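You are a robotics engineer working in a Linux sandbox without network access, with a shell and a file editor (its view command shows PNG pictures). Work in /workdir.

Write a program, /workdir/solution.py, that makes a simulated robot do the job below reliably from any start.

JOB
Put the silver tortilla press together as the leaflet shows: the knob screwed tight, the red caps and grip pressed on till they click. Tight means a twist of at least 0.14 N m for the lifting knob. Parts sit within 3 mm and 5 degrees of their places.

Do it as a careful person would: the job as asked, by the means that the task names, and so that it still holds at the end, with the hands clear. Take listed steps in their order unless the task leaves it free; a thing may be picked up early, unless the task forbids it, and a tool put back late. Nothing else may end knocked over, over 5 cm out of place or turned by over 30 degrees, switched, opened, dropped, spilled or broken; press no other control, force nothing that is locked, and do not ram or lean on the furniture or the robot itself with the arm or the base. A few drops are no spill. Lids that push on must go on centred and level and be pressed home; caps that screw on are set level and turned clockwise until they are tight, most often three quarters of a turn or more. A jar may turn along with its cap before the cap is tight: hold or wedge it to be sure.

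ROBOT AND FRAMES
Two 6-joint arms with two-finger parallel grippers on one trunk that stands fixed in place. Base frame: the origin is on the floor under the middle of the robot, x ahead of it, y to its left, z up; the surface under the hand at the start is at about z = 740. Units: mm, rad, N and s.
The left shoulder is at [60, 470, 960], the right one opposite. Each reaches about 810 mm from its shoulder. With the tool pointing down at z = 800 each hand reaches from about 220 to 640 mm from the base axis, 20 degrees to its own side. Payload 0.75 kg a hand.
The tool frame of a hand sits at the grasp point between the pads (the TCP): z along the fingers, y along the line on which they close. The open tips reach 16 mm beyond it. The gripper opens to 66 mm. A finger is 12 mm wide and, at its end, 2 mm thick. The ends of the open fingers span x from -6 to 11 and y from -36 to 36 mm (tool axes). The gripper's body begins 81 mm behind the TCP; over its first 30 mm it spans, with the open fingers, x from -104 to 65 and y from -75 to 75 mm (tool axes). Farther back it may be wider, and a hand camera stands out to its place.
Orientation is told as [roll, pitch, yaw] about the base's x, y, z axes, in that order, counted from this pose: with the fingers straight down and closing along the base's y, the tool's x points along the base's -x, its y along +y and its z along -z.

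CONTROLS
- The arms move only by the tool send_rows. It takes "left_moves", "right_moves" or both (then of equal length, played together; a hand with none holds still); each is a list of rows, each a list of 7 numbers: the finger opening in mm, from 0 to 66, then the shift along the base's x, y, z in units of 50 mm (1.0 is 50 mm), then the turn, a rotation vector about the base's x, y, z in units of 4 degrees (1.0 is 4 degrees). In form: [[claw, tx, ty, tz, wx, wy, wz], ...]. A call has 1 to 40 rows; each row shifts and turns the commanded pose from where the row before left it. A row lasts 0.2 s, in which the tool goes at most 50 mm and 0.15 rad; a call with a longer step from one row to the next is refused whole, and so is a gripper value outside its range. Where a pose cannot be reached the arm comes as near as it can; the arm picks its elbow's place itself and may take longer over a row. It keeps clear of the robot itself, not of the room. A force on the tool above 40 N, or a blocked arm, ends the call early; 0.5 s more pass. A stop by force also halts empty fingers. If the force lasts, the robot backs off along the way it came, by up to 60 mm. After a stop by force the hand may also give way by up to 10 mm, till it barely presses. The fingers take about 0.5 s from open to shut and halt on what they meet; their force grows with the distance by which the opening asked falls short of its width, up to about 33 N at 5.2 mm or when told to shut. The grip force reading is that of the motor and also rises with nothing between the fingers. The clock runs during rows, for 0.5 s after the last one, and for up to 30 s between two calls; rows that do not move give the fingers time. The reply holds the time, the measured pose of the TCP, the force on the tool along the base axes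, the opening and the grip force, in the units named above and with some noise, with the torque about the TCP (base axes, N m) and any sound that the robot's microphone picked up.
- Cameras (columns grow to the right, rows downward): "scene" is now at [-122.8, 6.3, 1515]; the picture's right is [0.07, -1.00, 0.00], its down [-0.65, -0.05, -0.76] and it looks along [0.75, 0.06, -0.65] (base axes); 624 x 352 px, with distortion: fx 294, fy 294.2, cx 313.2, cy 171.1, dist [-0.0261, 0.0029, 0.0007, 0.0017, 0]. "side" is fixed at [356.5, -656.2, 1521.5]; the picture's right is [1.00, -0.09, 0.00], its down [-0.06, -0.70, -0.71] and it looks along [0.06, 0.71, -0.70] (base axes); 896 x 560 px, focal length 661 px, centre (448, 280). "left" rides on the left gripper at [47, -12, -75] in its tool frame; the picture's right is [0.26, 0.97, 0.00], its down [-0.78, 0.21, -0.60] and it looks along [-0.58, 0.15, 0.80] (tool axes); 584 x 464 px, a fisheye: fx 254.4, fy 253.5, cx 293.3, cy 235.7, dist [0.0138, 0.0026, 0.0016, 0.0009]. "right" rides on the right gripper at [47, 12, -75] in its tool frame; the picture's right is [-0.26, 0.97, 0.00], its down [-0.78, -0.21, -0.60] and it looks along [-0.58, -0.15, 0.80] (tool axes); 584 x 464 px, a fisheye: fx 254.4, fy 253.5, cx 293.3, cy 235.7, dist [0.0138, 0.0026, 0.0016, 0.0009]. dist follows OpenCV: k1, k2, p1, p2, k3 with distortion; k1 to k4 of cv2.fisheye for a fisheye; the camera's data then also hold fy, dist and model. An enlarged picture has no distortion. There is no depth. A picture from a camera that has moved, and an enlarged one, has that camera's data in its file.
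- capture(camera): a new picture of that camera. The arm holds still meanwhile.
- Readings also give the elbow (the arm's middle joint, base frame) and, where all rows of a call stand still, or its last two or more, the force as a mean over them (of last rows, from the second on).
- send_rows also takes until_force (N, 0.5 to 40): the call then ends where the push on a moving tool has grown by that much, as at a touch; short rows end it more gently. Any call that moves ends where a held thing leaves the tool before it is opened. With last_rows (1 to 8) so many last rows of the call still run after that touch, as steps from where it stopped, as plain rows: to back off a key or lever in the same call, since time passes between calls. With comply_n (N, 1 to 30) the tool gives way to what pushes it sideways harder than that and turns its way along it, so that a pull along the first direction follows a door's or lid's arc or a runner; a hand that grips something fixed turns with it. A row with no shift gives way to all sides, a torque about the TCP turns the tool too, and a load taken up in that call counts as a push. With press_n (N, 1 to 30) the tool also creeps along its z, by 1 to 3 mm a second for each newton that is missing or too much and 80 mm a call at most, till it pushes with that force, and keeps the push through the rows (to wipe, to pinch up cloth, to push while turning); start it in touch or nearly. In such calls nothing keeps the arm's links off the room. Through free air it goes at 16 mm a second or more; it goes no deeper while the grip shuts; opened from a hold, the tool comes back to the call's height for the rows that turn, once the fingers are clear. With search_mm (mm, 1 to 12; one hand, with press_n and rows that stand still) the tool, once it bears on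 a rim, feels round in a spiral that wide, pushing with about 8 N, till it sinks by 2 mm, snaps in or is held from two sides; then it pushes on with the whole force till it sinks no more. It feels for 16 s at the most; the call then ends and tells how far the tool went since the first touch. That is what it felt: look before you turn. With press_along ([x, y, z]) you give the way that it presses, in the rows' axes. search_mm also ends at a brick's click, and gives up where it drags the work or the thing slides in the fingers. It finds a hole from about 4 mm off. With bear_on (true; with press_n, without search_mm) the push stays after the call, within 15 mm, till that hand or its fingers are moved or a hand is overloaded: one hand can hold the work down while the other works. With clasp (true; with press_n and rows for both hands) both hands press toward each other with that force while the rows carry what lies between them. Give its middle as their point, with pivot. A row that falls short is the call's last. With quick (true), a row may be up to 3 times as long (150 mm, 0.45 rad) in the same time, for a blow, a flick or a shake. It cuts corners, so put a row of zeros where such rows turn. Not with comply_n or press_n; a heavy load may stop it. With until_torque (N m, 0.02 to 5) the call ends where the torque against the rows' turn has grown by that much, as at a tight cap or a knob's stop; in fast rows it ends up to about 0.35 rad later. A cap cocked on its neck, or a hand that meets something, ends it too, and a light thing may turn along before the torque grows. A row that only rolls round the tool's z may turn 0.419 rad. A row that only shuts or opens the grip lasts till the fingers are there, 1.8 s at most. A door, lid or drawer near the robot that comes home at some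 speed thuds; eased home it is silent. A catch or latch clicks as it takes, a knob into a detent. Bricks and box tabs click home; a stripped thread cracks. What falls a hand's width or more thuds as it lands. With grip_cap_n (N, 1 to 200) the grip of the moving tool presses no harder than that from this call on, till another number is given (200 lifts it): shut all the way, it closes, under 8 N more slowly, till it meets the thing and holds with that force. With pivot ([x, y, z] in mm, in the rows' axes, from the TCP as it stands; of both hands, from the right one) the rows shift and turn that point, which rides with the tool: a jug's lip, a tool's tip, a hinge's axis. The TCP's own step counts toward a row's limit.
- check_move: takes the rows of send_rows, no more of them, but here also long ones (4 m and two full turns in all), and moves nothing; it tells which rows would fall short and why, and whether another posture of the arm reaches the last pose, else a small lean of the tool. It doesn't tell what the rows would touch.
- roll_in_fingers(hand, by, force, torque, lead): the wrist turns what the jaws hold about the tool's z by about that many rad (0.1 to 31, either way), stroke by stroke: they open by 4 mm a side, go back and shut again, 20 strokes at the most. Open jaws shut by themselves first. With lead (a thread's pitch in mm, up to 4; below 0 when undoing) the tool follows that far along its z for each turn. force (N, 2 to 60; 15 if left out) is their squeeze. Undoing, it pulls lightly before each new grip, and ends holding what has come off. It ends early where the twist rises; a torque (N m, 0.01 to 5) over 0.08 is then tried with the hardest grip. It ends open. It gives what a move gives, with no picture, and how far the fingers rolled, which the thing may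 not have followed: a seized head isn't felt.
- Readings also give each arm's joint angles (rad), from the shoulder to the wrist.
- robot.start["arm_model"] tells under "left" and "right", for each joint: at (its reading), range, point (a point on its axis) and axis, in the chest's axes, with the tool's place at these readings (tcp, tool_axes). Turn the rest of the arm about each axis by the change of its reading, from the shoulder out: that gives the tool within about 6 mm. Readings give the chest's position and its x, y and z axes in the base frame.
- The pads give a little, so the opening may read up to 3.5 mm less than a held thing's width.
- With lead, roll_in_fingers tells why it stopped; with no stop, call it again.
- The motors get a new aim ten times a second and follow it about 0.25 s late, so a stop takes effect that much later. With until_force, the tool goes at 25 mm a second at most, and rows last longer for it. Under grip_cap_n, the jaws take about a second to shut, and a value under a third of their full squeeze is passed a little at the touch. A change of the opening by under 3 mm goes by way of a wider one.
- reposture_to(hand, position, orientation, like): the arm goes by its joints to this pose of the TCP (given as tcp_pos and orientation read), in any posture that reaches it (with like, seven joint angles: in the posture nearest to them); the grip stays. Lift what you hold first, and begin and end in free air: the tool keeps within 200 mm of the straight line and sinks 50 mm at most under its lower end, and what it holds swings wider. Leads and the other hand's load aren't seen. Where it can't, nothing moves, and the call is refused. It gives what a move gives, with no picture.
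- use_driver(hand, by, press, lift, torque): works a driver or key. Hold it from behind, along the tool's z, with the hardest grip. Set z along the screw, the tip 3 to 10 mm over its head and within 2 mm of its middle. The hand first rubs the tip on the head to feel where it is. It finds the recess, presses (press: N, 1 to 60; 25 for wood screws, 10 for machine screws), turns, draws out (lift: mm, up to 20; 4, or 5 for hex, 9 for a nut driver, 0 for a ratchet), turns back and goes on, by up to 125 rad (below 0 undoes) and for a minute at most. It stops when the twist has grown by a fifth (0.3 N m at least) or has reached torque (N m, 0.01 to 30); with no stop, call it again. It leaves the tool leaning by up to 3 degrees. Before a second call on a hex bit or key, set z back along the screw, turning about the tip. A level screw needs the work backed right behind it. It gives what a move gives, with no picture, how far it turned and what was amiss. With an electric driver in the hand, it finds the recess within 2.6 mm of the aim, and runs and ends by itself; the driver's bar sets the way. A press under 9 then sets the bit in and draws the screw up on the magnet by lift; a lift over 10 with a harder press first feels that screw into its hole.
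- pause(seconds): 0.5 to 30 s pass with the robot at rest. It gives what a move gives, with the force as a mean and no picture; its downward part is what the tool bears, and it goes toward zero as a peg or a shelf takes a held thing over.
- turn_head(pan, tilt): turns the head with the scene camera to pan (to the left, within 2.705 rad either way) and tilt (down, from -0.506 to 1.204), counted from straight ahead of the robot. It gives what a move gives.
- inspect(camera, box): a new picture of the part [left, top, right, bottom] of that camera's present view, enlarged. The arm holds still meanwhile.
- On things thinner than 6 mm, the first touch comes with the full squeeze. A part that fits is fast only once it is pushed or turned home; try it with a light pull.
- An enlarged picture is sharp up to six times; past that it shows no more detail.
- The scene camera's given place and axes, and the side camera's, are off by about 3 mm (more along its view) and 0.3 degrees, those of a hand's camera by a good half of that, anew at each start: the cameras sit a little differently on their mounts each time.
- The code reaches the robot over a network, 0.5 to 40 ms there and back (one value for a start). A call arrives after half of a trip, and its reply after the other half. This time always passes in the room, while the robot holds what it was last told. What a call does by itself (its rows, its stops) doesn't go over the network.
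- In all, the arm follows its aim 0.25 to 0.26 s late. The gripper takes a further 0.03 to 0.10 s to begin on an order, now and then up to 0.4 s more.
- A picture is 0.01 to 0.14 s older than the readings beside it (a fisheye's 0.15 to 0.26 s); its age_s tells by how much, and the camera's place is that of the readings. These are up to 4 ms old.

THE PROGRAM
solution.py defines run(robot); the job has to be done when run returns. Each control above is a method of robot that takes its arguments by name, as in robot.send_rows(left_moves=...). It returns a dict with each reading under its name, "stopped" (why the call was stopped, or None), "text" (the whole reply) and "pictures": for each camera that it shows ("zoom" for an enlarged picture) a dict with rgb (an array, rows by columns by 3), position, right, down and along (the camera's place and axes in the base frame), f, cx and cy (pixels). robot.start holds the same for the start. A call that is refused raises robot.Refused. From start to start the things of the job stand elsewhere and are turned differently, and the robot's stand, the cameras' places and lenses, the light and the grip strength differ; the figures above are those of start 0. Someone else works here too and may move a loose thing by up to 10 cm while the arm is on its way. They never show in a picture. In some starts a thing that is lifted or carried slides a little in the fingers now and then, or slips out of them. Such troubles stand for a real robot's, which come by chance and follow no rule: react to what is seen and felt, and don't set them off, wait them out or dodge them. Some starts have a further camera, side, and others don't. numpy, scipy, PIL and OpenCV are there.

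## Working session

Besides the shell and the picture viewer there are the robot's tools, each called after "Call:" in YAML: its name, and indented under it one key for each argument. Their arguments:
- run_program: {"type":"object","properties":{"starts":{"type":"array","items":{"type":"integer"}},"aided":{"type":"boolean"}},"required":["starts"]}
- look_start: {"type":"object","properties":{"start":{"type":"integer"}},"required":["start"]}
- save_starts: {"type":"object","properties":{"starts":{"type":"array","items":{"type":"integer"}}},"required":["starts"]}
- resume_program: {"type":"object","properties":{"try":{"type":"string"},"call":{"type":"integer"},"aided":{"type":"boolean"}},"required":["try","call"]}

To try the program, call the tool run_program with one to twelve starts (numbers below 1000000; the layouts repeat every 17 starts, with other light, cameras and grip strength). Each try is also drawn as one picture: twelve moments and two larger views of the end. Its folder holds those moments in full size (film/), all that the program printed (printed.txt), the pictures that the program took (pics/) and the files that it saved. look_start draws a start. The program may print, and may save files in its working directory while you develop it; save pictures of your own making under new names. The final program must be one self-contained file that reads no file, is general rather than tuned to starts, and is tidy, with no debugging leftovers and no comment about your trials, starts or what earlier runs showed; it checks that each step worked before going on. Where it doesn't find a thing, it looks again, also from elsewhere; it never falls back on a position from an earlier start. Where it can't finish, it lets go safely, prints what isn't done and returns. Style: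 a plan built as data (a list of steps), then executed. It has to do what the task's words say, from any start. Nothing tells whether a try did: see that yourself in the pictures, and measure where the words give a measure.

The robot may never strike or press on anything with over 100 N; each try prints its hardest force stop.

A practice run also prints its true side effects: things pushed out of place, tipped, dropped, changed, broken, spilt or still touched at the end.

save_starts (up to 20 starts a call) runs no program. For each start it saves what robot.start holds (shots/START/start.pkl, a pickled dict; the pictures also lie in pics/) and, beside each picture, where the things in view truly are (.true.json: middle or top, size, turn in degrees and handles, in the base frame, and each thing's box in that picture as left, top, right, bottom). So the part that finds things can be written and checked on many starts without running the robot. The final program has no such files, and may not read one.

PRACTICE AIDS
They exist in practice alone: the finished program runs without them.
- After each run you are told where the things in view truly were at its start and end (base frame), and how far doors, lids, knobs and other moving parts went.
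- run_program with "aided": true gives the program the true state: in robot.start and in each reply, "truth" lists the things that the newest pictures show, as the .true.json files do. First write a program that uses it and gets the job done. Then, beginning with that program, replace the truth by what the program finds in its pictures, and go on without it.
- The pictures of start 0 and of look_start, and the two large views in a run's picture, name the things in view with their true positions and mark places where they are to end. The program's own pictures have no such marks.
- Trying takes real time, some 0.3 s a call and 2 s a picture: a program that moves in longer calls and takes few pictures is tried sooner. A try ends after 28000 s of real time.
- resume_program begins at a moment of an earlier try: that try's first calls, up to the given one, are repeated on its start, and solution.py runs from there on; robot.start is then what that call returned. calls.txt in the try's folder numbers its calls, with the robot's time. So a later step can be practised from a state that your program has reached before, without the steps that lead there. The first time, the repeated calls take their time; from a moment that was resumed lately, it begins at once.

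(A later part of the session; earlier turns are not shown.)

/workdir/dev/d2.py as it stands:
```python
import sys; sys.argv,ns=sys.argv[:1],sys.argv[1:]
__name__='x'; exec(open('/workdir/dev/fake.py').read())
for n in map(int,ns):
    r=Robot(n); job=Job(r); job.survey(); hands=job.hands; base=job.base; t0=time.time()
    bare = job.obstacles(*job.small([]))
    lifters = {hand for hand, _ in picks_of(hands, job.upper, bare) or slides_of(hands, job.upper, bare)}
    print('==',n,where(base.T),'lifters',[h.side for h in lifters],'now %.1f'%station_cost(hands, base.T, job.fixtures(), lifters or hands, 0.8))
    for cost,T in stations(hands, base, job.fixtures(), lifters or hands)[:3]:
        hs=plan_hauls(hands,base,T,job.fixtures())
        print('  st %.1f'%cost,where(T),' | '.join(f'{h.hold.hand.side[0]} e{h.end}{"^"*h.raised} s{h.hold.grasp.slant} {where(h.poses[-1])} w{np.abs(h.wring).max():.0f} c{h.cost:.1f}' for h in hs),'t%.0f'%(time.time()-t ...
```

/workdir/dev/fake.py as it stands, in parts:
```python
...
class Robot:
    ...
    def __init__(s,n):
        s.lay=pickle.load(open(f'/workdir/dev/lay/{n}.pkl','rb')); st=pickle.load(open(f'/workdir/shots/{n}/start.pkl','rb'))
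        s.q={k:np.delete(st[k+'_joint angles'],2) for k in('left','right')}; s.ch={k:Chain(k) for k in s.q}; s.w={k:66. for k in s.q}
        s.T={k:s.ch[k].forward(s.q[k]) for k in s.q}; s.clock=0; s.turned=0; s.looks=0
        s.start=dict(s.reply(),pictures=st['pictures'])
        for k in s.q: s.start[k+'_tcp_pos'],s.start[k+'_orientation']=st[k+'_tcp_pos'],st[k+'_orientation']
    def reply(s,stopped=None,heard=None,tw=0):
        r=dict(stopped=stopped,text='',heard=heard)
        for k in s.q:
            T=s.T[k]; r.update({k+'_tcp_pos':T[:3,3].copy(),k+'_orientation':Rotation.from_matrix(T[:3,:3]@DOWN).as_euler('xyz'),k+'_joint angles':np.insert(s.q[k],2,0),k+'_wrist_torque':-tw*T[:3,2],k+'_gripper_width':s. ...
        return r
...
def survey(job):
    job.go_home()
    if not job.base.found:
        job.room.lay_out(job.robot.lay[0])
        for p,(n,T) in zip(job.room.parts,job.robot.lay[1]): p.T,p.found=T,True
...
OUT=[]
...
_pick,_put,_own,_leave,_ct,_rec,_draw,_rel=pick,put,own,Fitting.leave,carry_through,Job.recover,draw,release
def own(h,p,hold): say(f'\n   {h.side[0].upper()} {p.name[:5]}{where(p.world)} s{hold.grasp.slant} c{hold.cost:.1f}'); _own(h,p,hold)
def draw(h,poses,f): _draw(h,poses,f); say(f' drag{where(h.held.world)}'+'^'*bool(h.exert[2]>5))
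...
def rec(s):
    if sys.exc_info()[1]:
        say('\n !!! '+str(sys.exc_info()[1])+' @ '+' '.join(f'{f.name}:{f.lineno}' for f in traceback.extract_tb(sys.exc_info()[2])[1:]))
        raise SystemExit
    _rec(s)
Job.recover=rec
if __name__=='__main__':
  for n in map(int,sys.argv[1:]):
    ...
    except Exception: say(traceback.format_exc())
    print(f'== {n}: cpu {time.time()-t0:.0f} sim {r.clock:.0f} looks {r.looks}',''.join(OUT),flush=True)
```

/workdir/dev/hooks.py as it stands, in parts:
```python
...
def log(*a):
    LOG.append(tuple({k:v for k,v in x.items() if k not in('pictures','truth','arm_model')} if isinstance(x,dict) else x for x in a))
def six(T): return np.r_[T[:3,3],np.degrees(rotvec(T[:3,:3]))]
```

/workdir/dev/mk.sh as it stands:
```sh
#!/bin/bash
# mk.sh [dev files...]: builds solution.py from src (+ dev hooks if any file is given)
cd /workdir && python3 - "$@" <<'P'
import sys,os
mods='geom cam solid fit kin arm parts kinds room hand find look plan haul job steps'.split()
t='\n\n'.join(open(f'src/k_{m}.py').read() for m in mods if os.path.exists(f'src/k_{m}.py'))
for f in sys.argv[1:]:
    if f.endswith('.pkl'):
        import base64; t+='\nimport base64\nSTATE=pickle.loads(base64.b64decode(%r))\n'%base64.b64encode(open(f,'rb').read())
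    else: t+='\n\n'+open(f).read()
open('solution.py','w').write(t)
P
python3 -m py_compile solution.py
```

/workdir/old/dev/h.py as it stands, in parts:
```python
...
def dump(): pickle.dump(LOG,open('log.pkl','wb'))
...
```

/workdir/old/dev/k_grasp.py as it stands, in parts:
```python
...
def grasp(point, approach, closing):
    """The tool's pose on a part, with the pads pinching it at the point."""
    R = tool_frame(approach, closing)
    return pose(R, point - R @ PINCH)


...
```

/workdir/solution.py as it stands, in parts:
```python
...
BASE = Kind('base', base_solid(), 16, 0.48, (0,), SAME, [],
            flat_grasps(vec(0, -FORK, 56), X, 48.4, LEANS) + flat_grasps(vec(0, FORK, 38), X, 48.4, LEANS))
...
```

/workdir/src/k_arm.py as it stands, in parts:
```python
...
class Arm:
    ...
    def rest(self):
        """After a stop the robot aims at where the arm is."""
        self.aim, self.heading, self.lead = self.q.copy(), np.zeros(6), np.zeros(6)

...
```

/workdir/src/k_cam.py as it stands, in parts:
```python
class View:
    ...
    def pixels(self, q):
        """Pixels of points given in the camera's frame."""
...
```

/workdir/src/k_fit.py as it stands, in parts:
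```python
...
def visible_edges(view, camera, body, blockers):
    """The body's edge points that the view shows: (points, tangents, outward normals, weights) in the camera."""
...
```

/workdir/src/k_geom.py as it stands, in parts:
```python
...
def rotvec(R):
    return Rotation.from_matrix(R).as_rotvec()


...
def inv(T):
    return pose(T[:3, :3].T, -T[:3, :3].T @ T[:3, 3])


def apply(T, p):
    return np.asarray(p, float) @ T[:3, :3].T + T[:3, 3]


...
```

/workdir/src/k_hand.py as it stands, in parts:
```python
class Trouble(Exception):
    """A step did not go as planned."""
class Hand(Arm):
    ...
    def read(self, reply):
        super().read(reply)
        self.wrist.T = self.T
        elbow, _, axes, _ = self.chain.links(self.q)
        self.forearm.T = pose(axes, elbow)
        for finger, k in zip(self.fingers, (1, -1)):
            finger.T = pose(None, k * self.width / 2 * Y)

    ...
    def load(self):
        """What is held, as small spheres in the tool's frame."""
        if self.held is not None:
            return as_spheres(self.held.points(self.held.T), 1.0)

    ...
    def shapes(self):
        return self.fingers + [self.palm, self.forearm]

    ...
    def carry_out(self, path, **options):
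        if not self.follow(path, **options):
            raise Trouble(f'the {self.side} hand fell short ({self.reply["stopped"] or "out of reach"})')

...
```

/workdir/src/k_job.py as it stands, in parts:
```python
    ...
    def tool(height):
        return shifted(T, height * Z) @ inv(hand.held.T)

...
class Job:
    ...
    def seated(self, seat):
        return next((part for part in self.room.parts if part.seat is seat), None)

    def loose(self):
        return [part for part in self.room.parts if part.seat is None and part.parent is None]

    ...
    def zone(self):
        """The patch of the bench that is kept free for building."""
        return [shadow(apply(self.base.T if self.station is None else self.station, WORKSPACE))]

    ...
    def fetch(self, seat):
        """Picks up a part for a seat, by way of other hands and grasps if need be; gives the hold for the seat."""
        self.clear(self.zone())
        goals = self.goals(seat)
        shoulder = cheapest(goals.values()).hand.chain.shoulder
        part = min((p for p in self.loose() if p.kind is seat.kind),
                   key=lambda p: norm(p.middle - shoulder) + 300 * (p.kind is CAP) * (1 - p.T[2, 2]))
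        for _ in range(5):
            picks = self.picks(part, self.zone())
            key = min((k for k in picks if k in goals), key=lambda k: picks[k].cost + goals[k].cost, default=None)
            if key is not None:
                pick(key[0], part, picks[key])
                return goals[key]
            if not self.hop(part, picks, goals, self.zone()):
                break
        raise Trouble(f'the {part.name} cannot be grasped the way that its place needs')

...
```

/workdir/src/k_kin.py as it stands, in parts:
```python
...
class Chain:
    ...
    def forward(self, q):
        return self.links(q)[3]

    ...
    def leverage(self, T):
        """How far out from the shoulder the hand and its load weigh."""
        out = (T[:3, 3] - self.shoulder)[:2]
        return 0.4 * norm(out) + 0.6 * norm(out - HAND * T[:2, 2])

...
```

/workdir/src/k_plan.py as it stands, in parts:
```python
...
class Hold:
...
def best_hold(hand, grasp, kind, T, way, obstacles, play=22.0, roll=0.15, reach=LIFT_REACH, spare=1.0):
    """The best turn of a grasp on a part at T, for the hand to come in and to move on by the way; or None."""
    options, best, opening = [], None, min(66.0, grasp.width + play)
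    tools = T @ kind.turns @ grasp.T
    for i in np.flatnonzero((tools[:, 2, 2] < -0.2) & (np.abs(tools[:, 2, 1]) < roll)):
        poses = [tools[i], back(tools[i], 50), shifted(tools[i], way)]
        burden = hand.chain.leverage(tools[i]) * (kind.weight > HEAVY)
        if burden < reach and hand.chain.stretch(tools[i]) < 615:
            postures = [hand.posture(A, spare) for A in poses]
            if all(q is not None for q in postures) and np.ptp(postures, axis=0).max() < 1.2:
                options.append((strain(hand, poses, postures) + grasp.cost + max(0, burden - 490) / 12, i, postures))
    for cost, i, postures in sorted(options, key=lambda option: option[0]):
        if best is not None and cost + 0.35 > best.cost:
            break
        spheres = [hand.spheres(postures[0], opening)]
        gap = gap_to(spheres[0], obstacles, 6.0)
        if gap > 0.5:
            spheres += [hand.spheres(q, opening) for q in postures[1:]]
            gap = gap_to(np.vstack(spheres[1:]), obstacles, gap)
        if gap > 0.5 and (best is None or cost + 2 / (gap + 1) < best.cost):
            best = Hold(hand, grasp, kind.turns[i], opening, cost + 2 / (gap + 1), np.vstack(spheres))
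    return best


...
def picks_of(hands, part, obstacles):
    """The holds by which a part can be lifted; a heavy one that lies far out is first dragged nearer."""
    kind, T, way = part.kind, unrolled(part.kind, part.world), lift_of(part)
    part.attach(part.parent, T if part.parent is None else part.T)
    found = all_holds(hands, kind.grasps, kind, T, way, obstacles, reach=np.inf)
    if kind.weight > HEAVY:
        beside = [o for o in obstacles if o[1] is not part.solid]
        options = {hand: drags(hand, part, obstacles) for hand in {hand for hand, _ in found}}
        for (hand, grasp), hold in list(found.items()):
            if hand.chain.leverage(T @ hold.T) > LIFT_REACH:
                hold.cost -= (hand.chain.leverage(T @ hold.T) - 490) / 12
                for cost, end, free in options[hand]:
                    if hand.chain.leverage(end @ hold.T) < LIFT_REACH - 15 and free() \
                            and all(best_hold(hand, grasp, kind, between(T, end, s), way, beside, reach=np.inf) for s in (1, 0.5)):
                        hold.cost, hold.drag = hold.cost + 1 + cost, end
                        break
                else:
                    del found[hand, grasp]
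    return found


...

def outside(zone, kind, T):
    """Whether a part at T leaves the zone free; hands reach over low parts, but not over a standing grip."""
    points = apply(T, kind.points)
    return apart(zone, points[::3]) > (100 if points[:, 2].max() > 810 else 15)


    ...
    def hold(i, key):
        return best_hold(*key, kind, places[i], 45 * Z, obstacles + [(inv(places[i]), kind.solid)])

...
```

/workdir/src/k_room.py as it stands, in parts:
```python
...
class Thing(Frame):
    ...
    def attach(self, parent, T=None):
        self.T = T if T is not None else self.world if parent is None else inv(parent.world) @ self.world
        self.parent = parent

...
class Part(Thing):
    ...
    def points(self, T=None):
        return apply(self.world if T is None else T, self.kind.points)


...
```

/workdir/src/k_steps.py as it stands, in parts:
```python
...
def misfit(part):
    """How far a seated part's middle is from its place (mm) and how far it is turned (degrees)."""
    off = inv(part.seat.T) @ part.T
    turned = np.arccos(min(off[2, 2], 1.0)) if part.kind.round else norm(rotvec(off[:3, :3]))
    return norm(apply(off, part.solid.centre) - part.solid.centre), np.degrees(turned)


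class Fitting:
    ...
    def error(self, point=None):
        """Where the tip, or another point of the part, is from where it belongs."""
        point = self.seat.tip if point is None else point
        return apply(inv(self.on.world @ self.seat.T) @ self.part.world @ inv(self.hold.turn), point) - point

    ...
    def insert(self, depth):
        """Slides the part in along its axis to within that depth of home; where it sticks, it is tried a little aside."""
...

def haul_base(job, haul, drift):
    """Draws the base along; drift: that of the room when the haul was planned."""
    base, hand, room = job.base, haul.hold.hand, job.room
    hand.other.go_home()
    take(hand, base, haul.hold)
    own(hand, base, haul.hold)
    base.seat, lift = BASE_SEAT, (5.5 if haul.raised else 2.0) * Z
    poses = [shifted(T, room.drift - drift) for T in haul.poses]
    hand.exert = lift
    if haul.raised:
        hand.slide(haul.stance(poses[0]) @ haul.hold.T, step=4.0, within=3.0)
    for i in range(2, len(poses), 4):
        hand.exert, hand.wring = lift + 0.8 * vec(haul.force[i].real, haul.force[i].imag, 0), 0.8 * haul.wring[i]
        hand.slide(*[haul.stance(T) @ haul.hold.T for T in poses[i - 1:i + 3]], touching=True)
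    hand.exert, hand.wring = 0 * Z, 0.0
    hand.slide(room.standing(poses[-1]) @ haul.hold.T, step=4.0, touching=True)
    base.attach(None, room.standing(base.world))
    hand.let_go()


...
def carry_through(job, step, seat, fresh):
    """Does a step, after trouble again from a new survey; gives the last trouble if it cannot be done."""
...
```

```bash
cd /workdir; python3 - <<'P'
import sys; sys.path.insert(0,'dev'); from subs import *
sub('job',"""            if not self.hop(part, picks, goals, self.zone()):
                break
        raise Trouble(f'the {part.name} cannot be grasped""","""            if not self.hop(part, picks, goals, []):
                break
        raise Trouble(f'the {part.name} cannot be grasped""")
sub('plan','max(0, burden - 490) / 12, i','max(0, burden - 490) / 8, i')
sub('plan','hold.cost -= (hand.chain.leverage(T @ hold.T) - 490) / 12','hold.cost -= (hand.chain.leverage(T @ hold.T) - 490) / 8')
sub('/workdir/dev/fake.py',"        raise SystemExit\n","        pickle.dump([(p.world,p.seat and SEATS.index(p.seat)) for p in s.room.parts]+[(h.q,h.width,h.claw) for h in s.hands],open(f'/tmp/fail{s.robot.n}.pkl','wb'))\n        raise SystemExit\n")
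sub('/workdir/dev/fake.py',"s.lay=pickle","s.n=n; s.lay=pickle")
sub('/workdir/dev/fake.py',"if __name__=='__main__':","""def failed(n):
    job=Job(Robot(n)); job.survey(); st=pickle.load(open(f'/tmp/fail{n}.pkl','rb'))
    for p,(T,i) in zip(job.room.parts,st): p.T,p.seat=T,None if i is None else SEATS[i]
    for p in job.room.parts:
        if p.seat not in (None,BASE_SEAT): p.attach(job.seated(p.seat.on))
    for h,(q,w,c) in zip(job.hands,st[-2:]): job.robot.q[h.side]=q; job.robot.T[h.side]=h.chain.forward(q); job.robot.w[h.side]=w; h.claw=c
    for h in job.hands: h.read(job.robot.reply()); h.rest()
    return job
if __name__=='__main__':""")
sub('/workdir/dev/fake.py',"""''.join(OUT),flush=True)""","""''.join(OUT).replace('\\n   ',' | '),flush=True)""")
P
(timeout 560 python3 dev/fake.py 0 2 7 13 14 > /tmp/a.txt 2>&1 & timeout 560 python3 dev/fake.py 8 12 15 16 > /tmp/b.txt 2>&1; wait); cat /tmp/a.txt /tmp/b.txt | grep -v "^The tort"
```

```text
== 0: cpu 31 sim 697 looks 156  | R cap(358,-180,-12) s0 c0.3 ->(355,-194,45) | R cap(460,-157,6) s0 c0.3 ->(295,-194,45) | R upper(570,-108,-90) s40 c2.1 drag(485,-137,-90) ->(285,-336,150) | L base(560,135,-74) s15 c4.2 | L lower(671,467,65) s15 c0.5 =>c0.6 w | R upper(285,-336,150) s30 c0.3 =>c3.0 rho511 w | R pin(451,-245,-10) s-60 c0.4 ->(274,206,-90 t83) | L pin(274,206,-90 t83) s-48 c1.4 =>c0.7 w | R cap(295,-194,45) s-48 c0.6 =>c1.1 w | R knob(685,-296,0) s-48 c0.7 ->(274,-134,-60) | R knob(274,-134,-60) s0 c0.3 =>c0.4 | L lever(498,470,180) s0 c0.3 =>c0.3 w | R pin(511,-245,5) s-60 c0.4 ->(274,206,-90 t83) | L pin(274,206,-90 t83) s-48 c1.4 =>c0.8 w | R cap(355,-194,45) s20 c0.5 =>c0.9 w | L grip(431,387,3) s-60 c0.4 ->(260,146,30 t90) | L grip(260,146,30 t90) s90 c0.3 =>c0.9 w
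== 2: cpu 17 sim 198 looks 51  | L grip(629,300,-15) s-60 c0.4 ->(276,209,60 t90) | L knob(349,118,-0) s0 c0.3 ->(335,183,-45) | R cap(485,-22,-17) s20 c0.4 ->(355,-177,165) | R upper(623,-41,-94) s50 c13.5 drag(584,-71,-94) | R upper(584,-71,-94) s40 c2.8 drag(454,-76,-69) ->(286,-319,150) | L base(575,163,-90) s15 c0.4 | L lower(631,468,100) s0 c0.5 =>c0.4 w | R upper(286,-319,150) s30 c0.3 =>c5.2 rho528 w
 !!! the pin cannot be grasped the way that its place needs @ slip_in:244 bring:142 fetch:208
== 7: cpu 33 sim 647 looks 143  | R knob(381,-27,-0) s0 c0.3 ->(294,4,60) | L knob(294,4,60) s0 c0.3 ->(314,284,-30) | L upper(570,47,-90) s50 c2.3 drag(486,82,-115) ->(285,542,150) | L base(491,270,-83) s-50 c0.3 | L base(415,183,-47) s58 c1.4 | L lower(641,560,170) s0 c0.4 =>c0.4 w | L upper(285,542,150) s15 c0.3 =>c0.4 rho467 w | L pin(450,-88,-10) s-48 c0.4 =>c0.7 w | R cap(433,-172,-12) s-48 c0.6 =>c1.2 w | L knob(314,284,-30) s0 c0.3 =>c0.3 | L lever(501,625,180) s0 c0.3 =>c0.3 w | L pin(510,-88,10) s-48 c1.4 =>c0.8 w | L cap(698,183,17) s40 c1.6 ->(354,-56,0) | R cap(354,-56,0) s20 c0.5 =>c1.1 w | L grip(727,293,-16) s75 c2.0 =>c2.0 w
== 13: cpu 35 sim 612 looks 134  | L grip(370,70,3) s-60 c0.5 ->(351,350,90 t90) | L knob(406,272,-178 t69) s-40 c1.7 ->(451,350,15) | L upper(568,57,-90) s50 c2.2 drag(466,98,-90) ->(298,711,30) | L base(572,271,-90) s58 c0.5 | L base(628,244,-90) s-15 c7.6 | L lower(625,521,93) s15 c0.5 =>c0.6 | L upper(298,711,30) s15 c0.4 =>c0.4 rho477 w | L pin(450,-77,-13) s-48 c0.5 =>c0.7 w | R cap(445,-153,-9) s-40 c0.6 =>c2.3 w | L knob(451,350,15) s0 c0.3 =>c0.3 | L lever(496,627,179) s0 c0.3 =>c0.3 w | L pin(510,-77,-13) s-48 c0.8 =>c0.8 w | R cap(659,-174,-16) s40 c0.8 =>c1.1 w | L grip(351,350,90 t90) s90 c0.6 =>c1.9 w
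== 14: cpu 30 sim 691 looks 156  | R cap(423,-49,11) s0 c0.4 ->(351,-219,45) | R cap(433,-99,-10) s0 c0.3 ->(431,-219,75) | R upper(565,-134,-90) s50 c1.8 drag(524,-162,-90) ->(291,-339,180) | L base(571,80,-90) s15 c6.1 | L lower(631,367,106) s0 c0.4 =>c0.4 w | R upper(291,-339,180) s30 c0.3 =>c1.0 rho494 w | R pin(447,-269,-7) s-60 c0.4 ->(365,141,-150 t83) | L pin(365,141,-150 t83) s-48 c0.6 =>c0.7 w | R cap(351,-219,45) s-48 c0.6 =>c1.1 w | R knob(691,-317,-1) s-40 c0.7 ->(271,-159,-45) | R knob(271,-159,-45) s0 c0.3 =>c0.3 | L lever(496,440,180) s0 c0.3 =>c0.3 w | R pin(506,-270,10) s-60 c0.4 ->(365,141,-150 t83) | L pin(365,141,-150 t83) s-48 c0.6 =>c0.8 w | R cap(431,-219,75) s20 c0.5 =>c0.9 w | L grip(415,358,2) s-60 c0.4 ->(257,121,30 t90) | L grip(257,121,30 t90) s90 c0.3 =>c1.1 w
== 8: cpu 82 sim 185 looks 24  | L grip(335,106,3 t91) s90 c0.3 ->(290,-100,150 t90) | L cap(376,19,-10) s0 c0.3 ->(337,279,-30) | L base(501,254,88) s-15 c0.7 | L base(528,215,139) s-50 c6.7 | L base(395,96,90) s40 c0.3 | L base(395,96,90) s40 c0.3 | L base(395,96,90) s40 c0.3 | L base(395,96,90) s40 c0.3 | L base(395,96,90) s40 c0.3
 !!! the base cannot be brought to where both hands reach it @ bring_near:201
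== 12: cpu 27 sim 221 looks 56  | R knob(411,-167,-3) s0 c0.3 ->(308,-231,45) | R upper(563,-105,-90) s40 c2.1 drag(478,-134,-90) ->(319,-373,150) | L base(433,102,-104) s-40 c0.3 | R base(399,33,-57) s58 c15.5 | L lower(610,444,99) s0 c0.4 =>c0.4 w | R upper(319,-373,150) s30 c0.3 =>c1.0 rho494 w | R pin(444,-241,-13) s-60 c0.4 ->(361,149,-150 t83) | L pin(361,149,-150 t83) s-48 c0.6 =>c0.7 w
 !!! no hand can pick up the cap @ press_on:252 bring:142 fetch:201 picks:160
== 15: cpu 32 sim 739 looks 166  | L grip(374,254,-9) s-60 c0.4 ->(326,267,-120 t90) | R knob(359,-152,1) s0 c0.3 ->(350,-207,45) | R cap(421,-90,-14) s0 c0.3 ->(290,-207,45) | R upper(564,-59,-90) s50 c2.4 drag(454,-67,-65) ->(299,-25,30) | R upper(299,-25,30) s0 c1.5 drag(285,-52,30) ->(310,-327,-90) | L base(567,155,-90) s15 c0.4 | L lower(657,443,-90) s-15 c0.5 =>c0.6 w | R upper(310,-327,-90) s30 c2.2 =>c3.2 rho512 w | R pin(446,-195,7) s-60 c0.4 ->(347,187,-120 t83) | L pin(347,187,-120 t83) s-48 c1.0 =>c0.7 w | R cap(290,-207,45) s-48 c0.6 =>c1.1 w | R knob(350,-207,45) s0 c0.3 =>c0.4 | L lever(491,513,180) s0 c0.3 =>c0.3 w | R pin(506,-194,9) s-60 c0.4 ->(347,187,-120 t83) | L pin(347,187,-120 t83) s90 c0.4 ->(293,133,30 t83) | L pin(293,133,30 t83) s-48 c0.6 =>c0.8 w | R cap(721,-205,13) s-45 c8.5 ->(491,-286,135) | R cap(491,-286,135) s20 c0.5 =>c0.9 w | L grip(326,267,-120 t90) s90 c0.3 =>c0.9 w
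== 16: cpu 34 sim 742 looks 171  | L grip(544,285,-7) s-60 c0.5 ->(356,207,-150 t90) | L knob(402,68,0) s0 c0.3 ->(403,168,-45) | R cap(402,-140,10) s0 c0.3 ->(405,-232,30) | R upper(619,-45,-90) s58 c11.3 drag(595,-63,-90) | R upper(595,-63,-90) s50 c2.6 drag(465,-69,-65) ->(316,-295,-150) | L base(623,170,-90) s58 c0.5 | L base(559,136,-70) s0 c7.0 | L lower(718,520,68) s15 c1.0 =>c0.6 w | R upper(316,-295,-150) s30 c0.4 =>c0.4 rho488 w | R pin(500,-181,9) s-48 c0.4 ->(223,181,-60 t83) | L pin(223,181,-60 t83) s60 c0.3 ->(223,153,60 t83) | L pin(223,153,60 t83) s-48 c0.7 =>c0.7 w | R cap(405,-232,30) s-48 c0.5 =>c1.1 w | L knob(403,168,-45) s0 c0.3 =>c0.3 | L lever(546,529,180) s0 c0.3 =>c0.4 w | R pin(560,-182,10) s-60 c0.5 ->(223,181,-60 t83) | L pin(223,181,-60 t83) s60 c0.5 ->(329,128,30 t83) | L pin(329,128,30 t83) s-48 c0.5 =>c0.7 w | R cap(525,-238,-12) s0 c0.4 ->(486,-291,30) | R cap(486,-291,30) s40 c0.8 =>c1.0 w | L grip(356,207,-150 t90) s90 c0.3 =>c1.0 w
```

```bash
cd /workdir
cat > dev/hook.py <<'P'
import io, os, pickle, sys, time, traceback
np.set_printoptions(precision=1, suppress=True, linewidth=200)
DEV = dict(calls=0, clock=0.0, truth={}, shots=0, t0=time.time(), job=None)
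os.makedirs('ov', exist_ok=True)
def log(*a):
    with open('log.txt', 'a') as f: print(f"[{DEV['calls']} {DEV['clock']:.0f}]", *a, file=f)
def fm(v, n=1): return '(' + ' '.join(f'{x:.{n}f}' for x in np.ravel(v)) + ')'
def six(T): return fm(np.r_[T[:3, 3], np.degrees(rotvec(T[:3, :3]))])
def where(T):
    tilt = np.degrees(np.arccos(np.clip(T[2, 2], -1, 1))); a = T[:3, 2] if 45 < tilt < 135 else T[:3, 0]
    return f'({T[0,3]:.0f},{T[1,3]:.0f},{T[2,3]:.0f} y{np.degrees(np.arctan2(a[1], a[0])):.0f} t{tilt:.0f})'
class Counted:
    def __init__(s, r): s.r, s.start, s.Refused = r, r.start, r.Refused
    def __getattr__(s, name):
        def call(**k):
            DEV['calls'] += 1
            r = getattr(s.r, name)(**k)
            DEV['clock'] = r.get('clock', DEV['clock'])
            if r.get('truth'): DEV['truth'] = r['truth']
            if r.get('stopped') or r.get('heard') or 'out of reach' in r['text']:
                log('  !', name, 'stopped:', r.get('stopped'), 'heard:', r.get('heard'), 'OOR' * ('out of reach' in r['text']))
            with open('calls.pk', 'ab') as f:
                pickle.dump((DEV['calls'], name, k, {a: b for a, b in r.items() if a not in ('pictures', 'arm_model')}), f)
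            return r
        return call
def shared():
    d = {}
    for n, v in list(globals().items()):
        if isinstance(v, (type, Kind, Seat, Solid)) and not n.startswith('_'): d[n] = v
        if isinstance(v, Kind):
            d[n + '.solid'] = v.solid
            d.update({f'{n}.g{i}': g for i, g in enumerate(list(v.grasps) + list(v.hauls))})
    return {n: v for n, v in d.items() if not isinstance(v, type) or v.__module__ == Job.__module__}
def save_state(job, i):
    ids = {id(v): n for n, v in shared().items()}; ids[id(job.robot)] = 'robot'
    class P(pickle.Pickler):
        def persistent_id(s, o): return 'none' if isinstance(o, View) else ids.get(id(o))
        def reducer_override(s, o):
            if type(o).__module__ == Job.__module__ and not isinstance(o, type): return object.__new__, (type(o),), o.__dict__
            return NotImplemented
    for h in job.hands: h.reply = {k: v for k, v in h.reply.items() if k not in ('pictures', 'arm_model')}
    b = io.BytesIO(); P(b).dump(job)
    pickle.dump((i, b.getvalue()), open(f"st_{DEV['calls']}.pkl", 'wb'))
def load_state(robot, blob):
    d = dict(shared(), robot=robot, none=None)
    class U(pickle.Unpickler):
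        def persistent_load(s, n): return d[n]
    job = U(io.BytesIO(blob)).load(); job.head.tiles = []
    return job
def overlay(shots, bodies, blockers):
    ims = []
    for view, camera in shots:
        im = cv2.resize(view.rgb[..., ::-1], None, fx=2, fy=2, interpolation=cv2.INTER_CUBIC)
        for b in bodies:
            q = visible_edges(view, camera, b, list(bodies) + blockers)[0]
            for u, v in view.pixels(q) * 2 + 0.5: cv2.circle(im, (int(u * 4), int(v * 4)), 4, (0, 255, 0) if b.parent is None or isinstance(b.parent, Part) else (0, 255, 255), -1, 8, 2)
        ims.append(im)
    DEV['shots'] += 1
    cv2.imwrite(f"ov/{DEV['calls']:04d}.jpg", np.hstack(ims), [cv2.IMWRITE_JPEG_QUALITY, 80])
_align = align
def align(shots, hands, parts, span):
    room = hands[0].room
    bodies = [p for p in room.parts if any(p.root is q.root for q in parts)]
    rel = [[inv(h.now) @ p.world for p in parts] for h in hands]
    before = dict(shots=[(v.rgb, v.T, v.f, v.c, v.model, v.dist, c.T) for v, c in shots], span=span, sides=[h.side for h in hands], parts=[room.parts.index(p) for p in parts])
    ok = _align(shots, hands, parts, span)
    moved = ' '.join(fm(apply(inv(hands[0].now) @ p.world, p.solid.centre) - apply(r, p.solid.centre)) for p, r in zip(parts, rel[0]))
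    log('   look', ''.join(h.side[0] for h in hands), f'{span:.0f}', 'ok' if ok else 'FAIL', ' '.join(f'{p.name[:5]}:{p.score:.2f}/{p.count:.0f}' for p in bodies), moved,
        'tool', ' '.join(six(h.tool.T) for h in hands), *(['held', six(h.held.T @ h.grasp.T)] for h in hands[:1] if h.held is not None and False),
        ''.join(' slip' + six(h.held.T @ h.grasp.T) for h in hands if h.held is not None))
    overlay(shots, bodies, hands[0].shapes() + hands[0].other.shapes())
    return ok
def traced(owner, name, before=None, after=None):
    old = owner[name] if isinstance(owner, dict) else getattr(owner, name)
    def new(*a, **k):
        if before: log(before(*a, **k))
        r = old(*a, **k)
        if after: log(after(*a, **k))
        return r
    owner.__setitem__(name, new) if isinstance(owner, dict) else setattr(owner, name, new)
G = globals()
traced(G, 'take', lambda h, p, hold: f' take {h.side} {p.name} {where(p.world)} s{hold.grasp.slant} c{hold.cost:.1f}',
       lambda h, p, hold: f'  pinched w{h.width:.1f} off {six(inv(p.world @ hold.T) @ h.now)}')
traced(G, 'put', lambda h, T: f' put {where(T)}')
traced(G, 'draw', lambda h, poses, f: f' draw to {where(poses[-1])}', lambda h, poses, f: f'  drawn {where(h.held.world)}')
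traced(G, 'haul_base', lambda j, h, d: f' haul e{h.end} raised {h.raised} w{np.abs(h.wring).max():.0f} to {where(h.poses[-1])}', lambda j, h, d: f'  hauled {where(j.base.T)}')
traced(Job, 'survey', None, lambda j: ' survey ' + ' '.join(f'{p.name[:5]}{where(p.world)}' for p in [j.base] + j.loose()) + f' drift {fm(j.room.drift)}')
traced(Fitting, 'steer', None, lambda s, p, *a, **k: f'  steer {fm(p)} -> {fm(s.error())}')
traced(Fitting, 'push', None, lambda s, p, *a, **k: f'  push {fm(p)} -> {fm(s.error())}')
traced(Fitting, 'look', None, lambda s, *a: f'    error {fm(s.error())} mid {fm(s.error(s.part.solid.centre))} base {where(s.job.base.T)}')
traced(Fitting, 'squeeze', None, lambda s, f: f'  squeeze {f} -> {fm(s.error())} clicked {s.hand.clicked}')
traced(Fitting, 'leave', None, lambda s: '  left; misfits ' + ' '.join(f'{p.name[:5]}{fm(misfit(p))}' for p in s.job.room.parts if p.seat not in (None, BASE_SEAT) and isinstance(p.parent, Part)))
traced(Hand, 'roll', None, lambda h, a, *b, **k: f'  roll {a:.2f} -> {h.q[5] * h.chain.sign:.2f} twist {h.twist:.2f} w{h.width:.1f}')
_recover = Job.recover
def recover(job):
    e = sys.exc_info()
    if e[1]:
        log('TROUBLE', e[1], '@', ' '.join(f.name for f in traceback.extract_tb(e[2])[1:] if f.name != 'new'))
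        print(f"[{DEV['calls']}]", e[1]); DEV['troubles'] = DEV.get('troubles', 0) + 1
        if DEV['troubles'] > MOST_TROUBLES: raise KeyboardInterrupt
    _recover(job)
Job.recover = recover
MOST_TROUBLES, LAST_STEP = 3, 99
def run(robot):
    robot = Counted(robot)
    first, job = (STATE[0], load_state(robot, STATE[1])) if 'STATE' in G else (0, Job(robot))
    try:
        for i, (name, step, seat) in list(enumerate(PLAN))[first:LAST_STEP + 1]:
            log('STEP', i, name); save_state(job, i)
            reason = carry_through(job, step, seat, fresh=i == 0)
            if reason is not None:
                return print('FAILED', name, reason)
        save_state(job, i + 1)
        job.recover()
        print('DONE', f"real {time.time() - DEV['t0']:.0f}")
    except KeyboardInterrupt: print('gave up at', name)
    except Exception: log(traceback.format_exc()); print(traceback.format_exc()[-700:])
P
dev/mk.sh dev/hook.py && cat > /tmp/t.py <<'P'
import sys,os; sys.argv=sys.argv[:1]; __name__='x'
exec(open('/workdir/dev/fake.py').read())
os.makedirs('/tmp/w',exist_ok=True); os.chdir('/tmp/w')
r=Robot(0); job=Job(r); job.survey()
exec(open('/workdir/dev/hook.py').read())
save_state(job,0); i,b=pickle.load(open('st_0.pkl','rb')); j=load_state(r,b); print(len(b), j.base.kind is BASE, j.base.solid is BASE.solid, j.hands[0].other is j.hands[1])
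P
python3 /tmp/t.py
```

```text
279107 True True True
```

Call:
run_program:
  starts: [0,3,7]
  aided: true

```text
start 0: the program ran to its end; ended at 227 s after 156 calls; force stops 0; side effects: none; picture: runs/040_start0/film.png
truly, at the start (base frame, mm): press base middle [558.0, 137.0, 798.0], turned -74.0 degrees; lower press plate middle [668.0, 466.0, 766.0], turned -115.0 degrees; upper press plate middle [588.0, -105.0, 772.0], turned -90.0 degrees; press lever middle [497.0, 376.0, 770.0], turned -180.0 degrees; pivot pin middle [447.0, -240.0, 792.0], turned -90.0 degrees; pivot pin middle [507.0, -240.0, 792.0], turned -90.0 degrees; pin cap middle [356.0, -176.0, 749.0], turned 55.0 degrees; pin cap middle [457.0, -153.0, 761.0], turned -89.0 degrees; lever grip middle [430.0, 387.0, 791.0], turned -92.0 degrees; lifting knob middle [679.0, -291.0, 753.0], turned 86.0 degrees; red salsa jar middle [452.0, -385.0, 776.0], turned -100.0 degrees; green salsa jar middle [472.0, -475.0, 776.0], turned -98.0 degrees; blue parts board middle [572.0, 110.0, 768.0], turned -90.0 degrees
truly, at the end (base frame, mm): press base middle [354.0, -15.0, 793.0], turned -92.0 degrees; lower press plate middle [668.0, 466.0, 766.0], turned -115.0 degrees; upper press plate middle [293.0, -390.0, 760.0], turned 148.0 degrees; press lever middle [497.0, 375.0, 770.0], turned -180.0 degrees; pivot pin middle [447.0, -240.0, 792.0], turned -90.0 degrees; pivot pin middle [507.0, -240.0, 792.0], turned -90.0 degrees; pin cap middle [314.0, -213.0, 749.0], turned 42.0 degrees; pin cap middle [355.0, -252.0, 749.0], turned -95.0 degrees; lever grip middle [430.0, 387.0, 791.0], turned -92.0 degrees; lifting knob middle [679.0, -291.0, 753.0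], turned 86.0 degrees; red salsa jar middle [452.0, -385.0, 776.0], turned -100.0 degrees; green salsa jar middle [472.0, -475.0, 776.0], turned -98.0 degrees; brown carton left wall middle [297.0, -665.0, 748.0], turned to 2.0 degrees (shut 90.0, open 0.0); masa flour box middle [492.0, -580.0, 777.0], turned -7.0 degrees; brown carton left bottom flap middle [212.0, -665.0, 748.0], turned to 0.0 degrees (shut 90.0, open 0.0); brown carton left top flap middle [382.0, -665.0, 748.0], turned to 0.0 degrees (shut 90.0, open 0.0)
truly, parts that move: brown carton left wall turns from 90 (shut) to 0 (open) degrees: 2 at the start, 2 to 2 on the way, 2 at the end; brown carton left bottom flap turns from 90 (shut) to 0 (open) degrees: 0 at the start, 0 to 0 on the way, 0 at the end; brown carton left top flap turns from 90 (shut) to 0 (open) degrees: 0 at the start, 0 to 0 on the way, 0 at the end
ion.py", line 2586, in run
    reason = carry_through(job, step, seat, fresh=i == 0)
  File "solution.py", line 2458, in carry_through
    return step(job, seat)
  File "solution.py", line 2314, in bring_near
    job.survey()
    ~~~~~~~~~~^^
  File "solution.py", line 2553, in new
    r = old(*a, **k)
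  File "solution.py", line 1965, in survey
    self.head.locate(part)
    ~~~~~~~~~~~~~~~~^^^^^^
  File "solution.py", line 1377, in locate
    for group in self.guesses(part):
                 ~~~~~~~~~~~~^^^^^^
  File "solution.py", line 1367, in guesses
    yield [part.world] * part.found
          ~~~~~~~~~~~~~^~~~~~~~~~~~
TypeError: can't multiply sequence by non-int of type 'numpy.bool'

start 3: the program ran to its end; ended at 231 s after 140 calls; force stops 0; side effects: none; picture: runs/040_start3/film.png
truly, at the start (base frame, mm): press base middle [613.0, 98.0, 798.0], turned 91.0 degrees; lower press plate middle [685.0, 337.0, 766.0], turned -89.0 degrees; upper press plate middle [646.0, -143.0, 772.0], turned -89.0 degrees; press lever middle [550.0, 336.0, 770.0], turned -179.0 degrees; pivot pin middle [507.0, -280.0, 792.0], turned -89.0 degrees; pivot pin middle [567.0, -279.0, 792.0], turned -89.0 degrees; pin cap middle [411.0, -176.0, 749.0], turned 23.0 degrees; pin cap middle [640.0, -340.0, 751.0], turned -16.0 degrees; lever grip middle [433.0, 273.0, 779.0], turned -26.0 degrees; lifting knob middle [485.0, -225.0, 765.0], turned -76.0 degrees; brown carton left wall middle [347.0, -715.0, 748.0], turned to 2.0 degrees (shut 90.0, open 0.0); brown carton left bottom flap middle [262.0, -715.0, 748.0], turned to 0.0 degrees (shut 90.0, open 0.0); brown carton middle [347.0, -745.0, 742.0], turned -90.0 degrees; brown carton front bottom flap middle [258.0, -745.0, 742.0], turned to 0.0 degrees (shut 90.0, open 0.0); brown carton left top flap middle [432.0, -715.0, 748.0], turned to 0.0 degrees (shut 90.0, open 0.0); brown carton front top flap middle [436.0, -745.0, 742.0], turned to 0.0 degrees (shut 90.0, open 0.0)
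truly, at the end (base frame, mm): press base middle [371.0, -49.0, 786.0], turned 90.0 degrees; lower press plate middle [685.0, 337.0, 766.0], turned -89.0 degrees; upper press plate middle [309.0, -394.0, 760.0], turned 177.0 degrees; press lever middle [550.0, 336.0, 770.0], turned -179.0 degrees; pivot pin middle [507.0, -280.0, 792.0], turned -89.0 degrees; pivot pin middle [567.0, -279.0, 792.0], turned -89.0 degrees; pin cap middle [303.0, 124.0, 749.0], turned -140.0 degrees; pin cap middle [640.0, -340.0, 751.0], turned -16.0 degrees; lever grip middle [433.0, 273.0, 779.0], turned -26.0 degrees; lifting knob middle [418.0, -273.0, 753.0], turned -122.0 degrees; red salsa jar middle [502.0, -435.0, 776.0], turned -100.0 degrees; green salsa jar middle [522.0, -525.0, 776.0], turned -98.0 degrees; brown carton left bottom flap middle [262.0, -715.0, 748.0], turned to 0.0 degrees (shut 90.0, open 0.0); brown carton left wall middle [347.0, -715.0, 748.0], turned to 2.0 degrees (shut 90.0, open 0.0); masa flour box middle [542.0, -630.0, 777.0], turned -7.0 degrees; brown carton front bottom flap middle [258.0, -745.0, 742.0], turned to 0.0 degrees (shut 90.0, open 0.0)
truly, parts that move: brown carton left wall turns from 90 (shut) to 0 (open) degrees: 2 at the start, 2 to 2 on the way, 2 at the end; brown carton left bottom flap turns from 90 (shut) to 0 (open) degrees: 0 at the start, 0 to 0 on the way, 0 at the end; brown carton front bottom flap turns from 90 (shut) to 0 (open) degrees: 0 at the start, 0 to 0 on the way, 0 at the end; brown carton left top flap turns from 90 (shut) to 0 (open) degrees: 0 at the start, 0 to 0 on the way, 0 at the end; brown carton front top flap turns from 90 (shut) to 0 (open) degrees: 0 at the start, 0 to 0 on the way,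 0 at the end
ion.py", line 2586, in run
    reason = carry_through(job, step, seat, fresh=i == 0)
  File "solution.py", line 2458, in carry_through
    return step(job, seat)
  File "solution.py", line 2314, in bring_near
    job.survey()
    ~~~~~~~~~~^^
  File "solution.py", line 2553, in new
    r = old(*a, **k)
  File "solution.py", line 1965, in survey
    self.head.locate(part)
    ~~~~~~~~~~~~~~~~^^^^^^
  File "solution.py", line 1377, in locate
    for group in self.guesses(part):
                 ~~~~~~~~~~~~^^^^^^
  File "solution.py", line 1367, in guesses
    yield [part.world] * part.found
          ~~~~~~~~~~~~~^~~~~~~~~~~~
TypeError: can't multiply sequence by non-int of type 'numpy.bool'

start 7: the program ran to its end; ended at 265 s after 179 calls; force stops 0; side effects: none; picture: runs/040_start7/film.png
truly, at the start (base frame, mm): press base middle [488.0, 266.0, 798.0], turned -83.0 degrees; lower press plate middle [636.0, 554.0, 766.0], turned -10.0 degrees; upper press plate middle [587.0, 45.0, 772.0], turned -90.0 degrees; press lever middle [497.0, 526.0, 770.0], turned -180.0 degrees; pivot pin middle [447.0, -90.0, 792.0], turned -90.0 degrees; pivot pin middle [507.0, -90.0, 792.0], turned -90.0 degrees; pin cap middle [694.0, 180.0, 761.0], turned 173.0 degrees; pin cap middle [431.0, -174.0, 749.0], turned -136.0 degrees; lever grip middle [722.0, 289.0, 791.0], turned -85.0 degrees; lifting knob middle [379.0, -30.0, 753.0], turned 122.0 degrees; red salsa jar middle [452.0, -235.0, 776.0], turned -100.0 degrees; green salsa jar middle [472.0, -325.0, 776.0], turned -98.0 degrees; blue parts board middle [572.0, 260.0, 768.0], turned -90.0 degrees
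truly, at the end (base frame, mm): press base middle [403.0, 185.0, 798.0], turned -43.0 degrees; lower press plate middle [636.0, 554.0, 766.0], turned -10.0 degrees; upper press plate middle [275.0, 508.0, 760.0], turned 33.0 degrees; press lever middle [497.0, 525.0, 770.0], turned -180.0 degrees; pivot pin middle [447.0, -90.0, 792.0], turned -90.0 degrees; pivot pin middle [507.0, -90.0, 792.0], turned -90.0 degrees; pin cap middle [694.0, 180.0, 761.0], turned 173.0 degrees; pin cap middle [431.0, -174.0, 749.0], turned -136.0 degrees; lever grip middle [556.0, 423.0, 764.0], turned 3.0 degrees; lifting knob middle [313.0, 288.0, 753.0], turned 150.0 degrees; brown carton left wall middle [297.0, -515.0, 748.0], turned to 2.0 degrees (shut 90.0, open 0.0); brown carton left bottom flap middle [212.0, -515.0, 748.0], turned to 0.0 degrees (shut 90.0, open 0.0); brown carton middle [297.0, -545.0, 742.0], turned -90.0 degrees; brown carton left top flap middle [382.0, -515.0, 748.0], turned to 0.0 degrees (shut 90.0, open 0.0); brown carton front bottom flap middle [208.0, -545.0, 742.0], turned to 0.0 degrees (shut 90.0, open 0.0); brown carton front top flap middle [386.0, -545.0, 742.0], turned to 0.0 degrees (shut 90.0, open 0.0)
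truly, parts that move: brown carton left wall turns from 90 (shut) to 0 (open) degrees: 2 at the start, 2 to 2 on the way, 2 at the end; brown carton left bottom flap turns from 90 (shut) to 0 (open) degrees: 0 at the start, 0 to 0 on the way, 0 at the end; brown carton left top flap turns from 90 (shut) to 0 (open) degrees: 0 at the start, 0 to 0 on the way, 0 at the end; brown carton front bottom flap turns from 90 (shut) to 0 (open) degrees: 0 at the start, 0 to 0 on the way, 0 at the end; brown carton front top flap turns from 90 (shut) to 0 (open) degrees: 0 at the start, 0 to 0 on the way, 0 at the end
ion.py", line 2586, in run
    reason = carry_through(job, step, seat, fresh=i == 0)
  File "solution.py", line 2458, in carry_through
    return step(job, seat)
  File "solution.py", line 2314, in bring_near
    job.survey()
    ~~~~~~~~~~^^
  File "solution.py", line 2553, in new
    r = old(*a, **k)
  File "solution.py", line 1965, in survey
    self.head.locate(part)
    ~~~~~~~~~~~~~~~~^^^^^^
  File "solution.py", line 1377, in locate
    for group in self.guesses(part):
                 ~~~~~~~~~~~~^^^^^^
  File "solution.py", line 1367, in guesses
    yield [part.world] * part.found
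          ~~~~~~~~~~~~~^~~~~~~~~~~~
TypeError: can't multiply sequence by non-int of type 'numpy.bool'
```

```bash
cd /workdir; python3 - <<'P'
import sys; sys.path.insert(0,'dev'); from subs import *
sub('find','yield [part.world] * part.found','yield [part.world] if part.found else []')
sub('/workdir/dev/hook.py',"print(traceback.format_exc()[-700:])","print('CRASH', traceback.format_exc()[-120:])")
P
grep -v "^  \|^Trace\|^Type" runs/040_start0/log.txt | cut -c1-210; tail -n +2 runs/040_start0/calls.txt | sed -n '136,152p' | cut -c1-150
```

```text
[0 0] STEP 0 set the base where both hands reach it
[24 6]  survey base(560,135,753 y-74 t1) upper(570,-108,752 y-90 t1) lower(671,466,752 y65 t0) lever(498,470,770 y-180 t0) pin(511,-245,752 y-2 t0) pin(451,-245,752 y-3 t0) grip(431,387,752 y2 t1) knob(685,-296
[24 6]  take right cap (357,-180,740 y-8 t0) s0 c0.3
[28 83]    look r 32 ok cap:0.88/59 (-6.3 3.1 -0.1) tool (0.8 -0.6 0.1 -1.0 0.7 0.1) 
[31 86]    look r 3 ok cap:0.82/59 (-1.2 0.8 2.1) tool (1.1 -0.9 -1.5 -1.0 0.7 0.1) 
[33 88]   pinched w21.0 off (1.1 -0.0 0.1 0.1 -0.0 -0.0)
[36 91]    look r 3 ok cap:0.78/42 (-0.4 -1.0 -1.3) tool (1.1 -0.9 -1.5 -1.0 0.7 0.1)  slip(-0.2 -1.1 -1.3 -0.6 -0.9 -0.0)
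[36 91]  put (355,-194,740 y45 t0)
[39 93]    look r 3 ok cap:0.79/46 (-0.5 0.1 -0.1) tool (0.3 -0.3 -0.5 -0.3 0.2 0.1)  slip(-0.6 -1.1 -1.4 -0.6 -1.1 -0.0)
[47 101]    look r 32 ok cap:0.86/59 (-0.1 -1.5 0.1) tool (0.3 -0.2 -0.5 -0.5 0.3 0.1) 
[47 101]  take right cap (460,-153,752 y1 t0) s0 c0.3
[50 106]    look r 32 ok cap:0.88/59 (-1.7 1.2 0.5) tool (0.5 -0.6 -0.6 -0.8 0.6 0.1) 
[53 108]    look r 3 ok cap:0.88/60 (-0.9 1.3 1.4) tool (0.7 -1.1 -1.7 -0.9 0.7 0.1) 
[59 114]   pinched w20.8 off (0.9 0.6 -0.2 0.0 0.3 -0.0)
[62 117]    look r 3 ok cap:0.80/41 (-0.8 -1.1 -1.2) tool (0.7 -1.1 -1.7 -0.9 0.7 0.1)  slip(-0.7 -1.0 -1.3 0.1 -0.7 -0.0)
[62 117]  put (356,-250,740 y45 t0)
[66 121]    look r 3 ok cap:0.82/44 (-0.0 0.3 -0.6) tool (0.2 -0.3 -0.5 -0.3 0.2 0.0)  slip(-0.5 -0.8 -1.8 -0.4 -1.3 -0.0)
[73 128]    look r 32 ok cap:0.88/60 (-1.3 -1.5 -0.1) tool (0.4 -0.1 -0.5 -0.5 0.3 0.1) 
[73 128]  take right upper plate (571,-103,752 y-90 t1) s40 c2.1
[78 138]    look r 32 ok upper:0.69/242 (-2.4 -10.9 -7.8) tool (0.4 3.9 4.3 -1.3 -0.5 -0.0) 
[83 142]    look r 3 ok upper:0.68/237 (-1.0 -0.9 -0.1) tool (0.8 4.2 4.2 -1.4 -0.3 -0.0) 
[89 148]   pinched w11.8 off (-0.1 1.0 0.1 -0.0 -0.2 0.2)
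[89 148]  draw to (486,-132,752 y-90 t1)
[90 150]   drawn (483,-133,751 y-90 t0)
[94 154]    look r 3 ok upper:0.68/196 (0.1 0.1 -0.5) tool (0.8 4.2 4.2 -1.4 -0.3 -0.0)  slip(-0.3 0.2 -0.4 0.4 1.3 0.2)
[94 154]  put (307,-371,740 y150 t0)
[98 162]    look r 3 ok upper:0.63/197 (-0.6 -0.1 -0.4) tool (0.2 1.3 1.3 -0.4 -0.1 -0.0)  slip(-0.8 0.2 -0.8 0.9 0.9 0.6)
[105 168]    look r 32 ok upper:0.75/239 (-1.7 -2.0 2.1) tool (1.2 1.5 -0.0 -0.8 0.1 -0.4) 
[105 168]  take right cap (355,-193,740 y48 t1) s0 c0.4
[108 173]    look r 32 ok cap:0.86/59 (0.9 -1.4 0.4) tool (-0.1 0.9 -0.4 -0.6 0.3 -0.3) 
[111 176]    look r 3 ok cap:0.84/59 (-0.6 1.3 1.8) tool (0.0 0.5 -1.8 -0.6 0.3 -0.3) 
[114 179]   pinched w21.0 off (-1.2 -0.3 -0.5 0.2 -0.3 0.4)
[117 181]    look r 3 ok cap:0.81/46 (0.7 -0.6 -0.9) tool (0.0 0.5 -1.8 -0.6 0.3 -0.3)  slip(0.9 -0.7 -0.9 -0.6 -1.0 0.0)
[117 181]  put (315,-208,740 y45 t0)
[120 184]    look r 3 ok cap:0.83/44 (-0.1 -0.2 0.6) tool (0.0 0.1 -0.6 -0.2 0.1 -0.3)  slip(1.0 -1.0 -0.4 -0.5 -1.4 -0.0)
[128 192]    look r 32 ok cap:0.86/59 (0.2 -2.7 0.1) tool (-0.0 0.5 -0.6 -0.4 0.2 -0.3) 
[128 192]  haul e-1 raised False w665 to (365,-18,0 y-90 t0)
[129 194]  take left base (560,141,753 y-74 t1) s15 c4.2
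[135 202]    look l 32 ok base:0.62/246 (-6.8 7.9 -4.0) tool (3.0 -2.0 2.4 1.5 -0.5 -0.3) 
[139 205]    look l 3 ok base:0.59/240 (-1.3 0.5 0.7) tool (3.6 -2.0 1.8 1.7 -0.5 -0.3) 
[145 212]   pinched w47.9 off (1.0 -0.9 0.4 0.4 -0.1 -0.0)
[153 222]   hauled (355,-19,746 y-91 t6)
[156 227] Traceback (most recent call last):

137 204.3 s send_rows
138 205.3 s pause
139 205.3 s capture
140 206.7 s send_rows
141 207.6 s send_rows
142 208.5 s send_rows
143 209.4 s send_rows
144 210.3 s send_rows
145 211.8 s send_rows
146 213.1 s send_rows
147 214.6 s send_rows
148 216.3 s send_rows
149 217.7 s send_rows
150 218.8 s send_rows
151 219.7 s send_rows
152 220.4 s send_rows
153 221.7 s send_rows
```

```bash
cd /workdir; python3 - <<'P'
import sys; sys.path.insert(0,'dev'); from subs import *
sub('plan','def outside(zone, kind, T):','def outside(zone, kind, T, margin=8.0):')
sub('plan','> (100 if points[:, 2].max() > 810 else 15)','> margin + 85 * (points[:, 2].max() > 810)')
sub('plan','and outside(zone, kind, T) \\','and outside(zone, kind, T, 24) \\')
P
dev/mk.sh dev/hook.py
```

```text
(no output)
```

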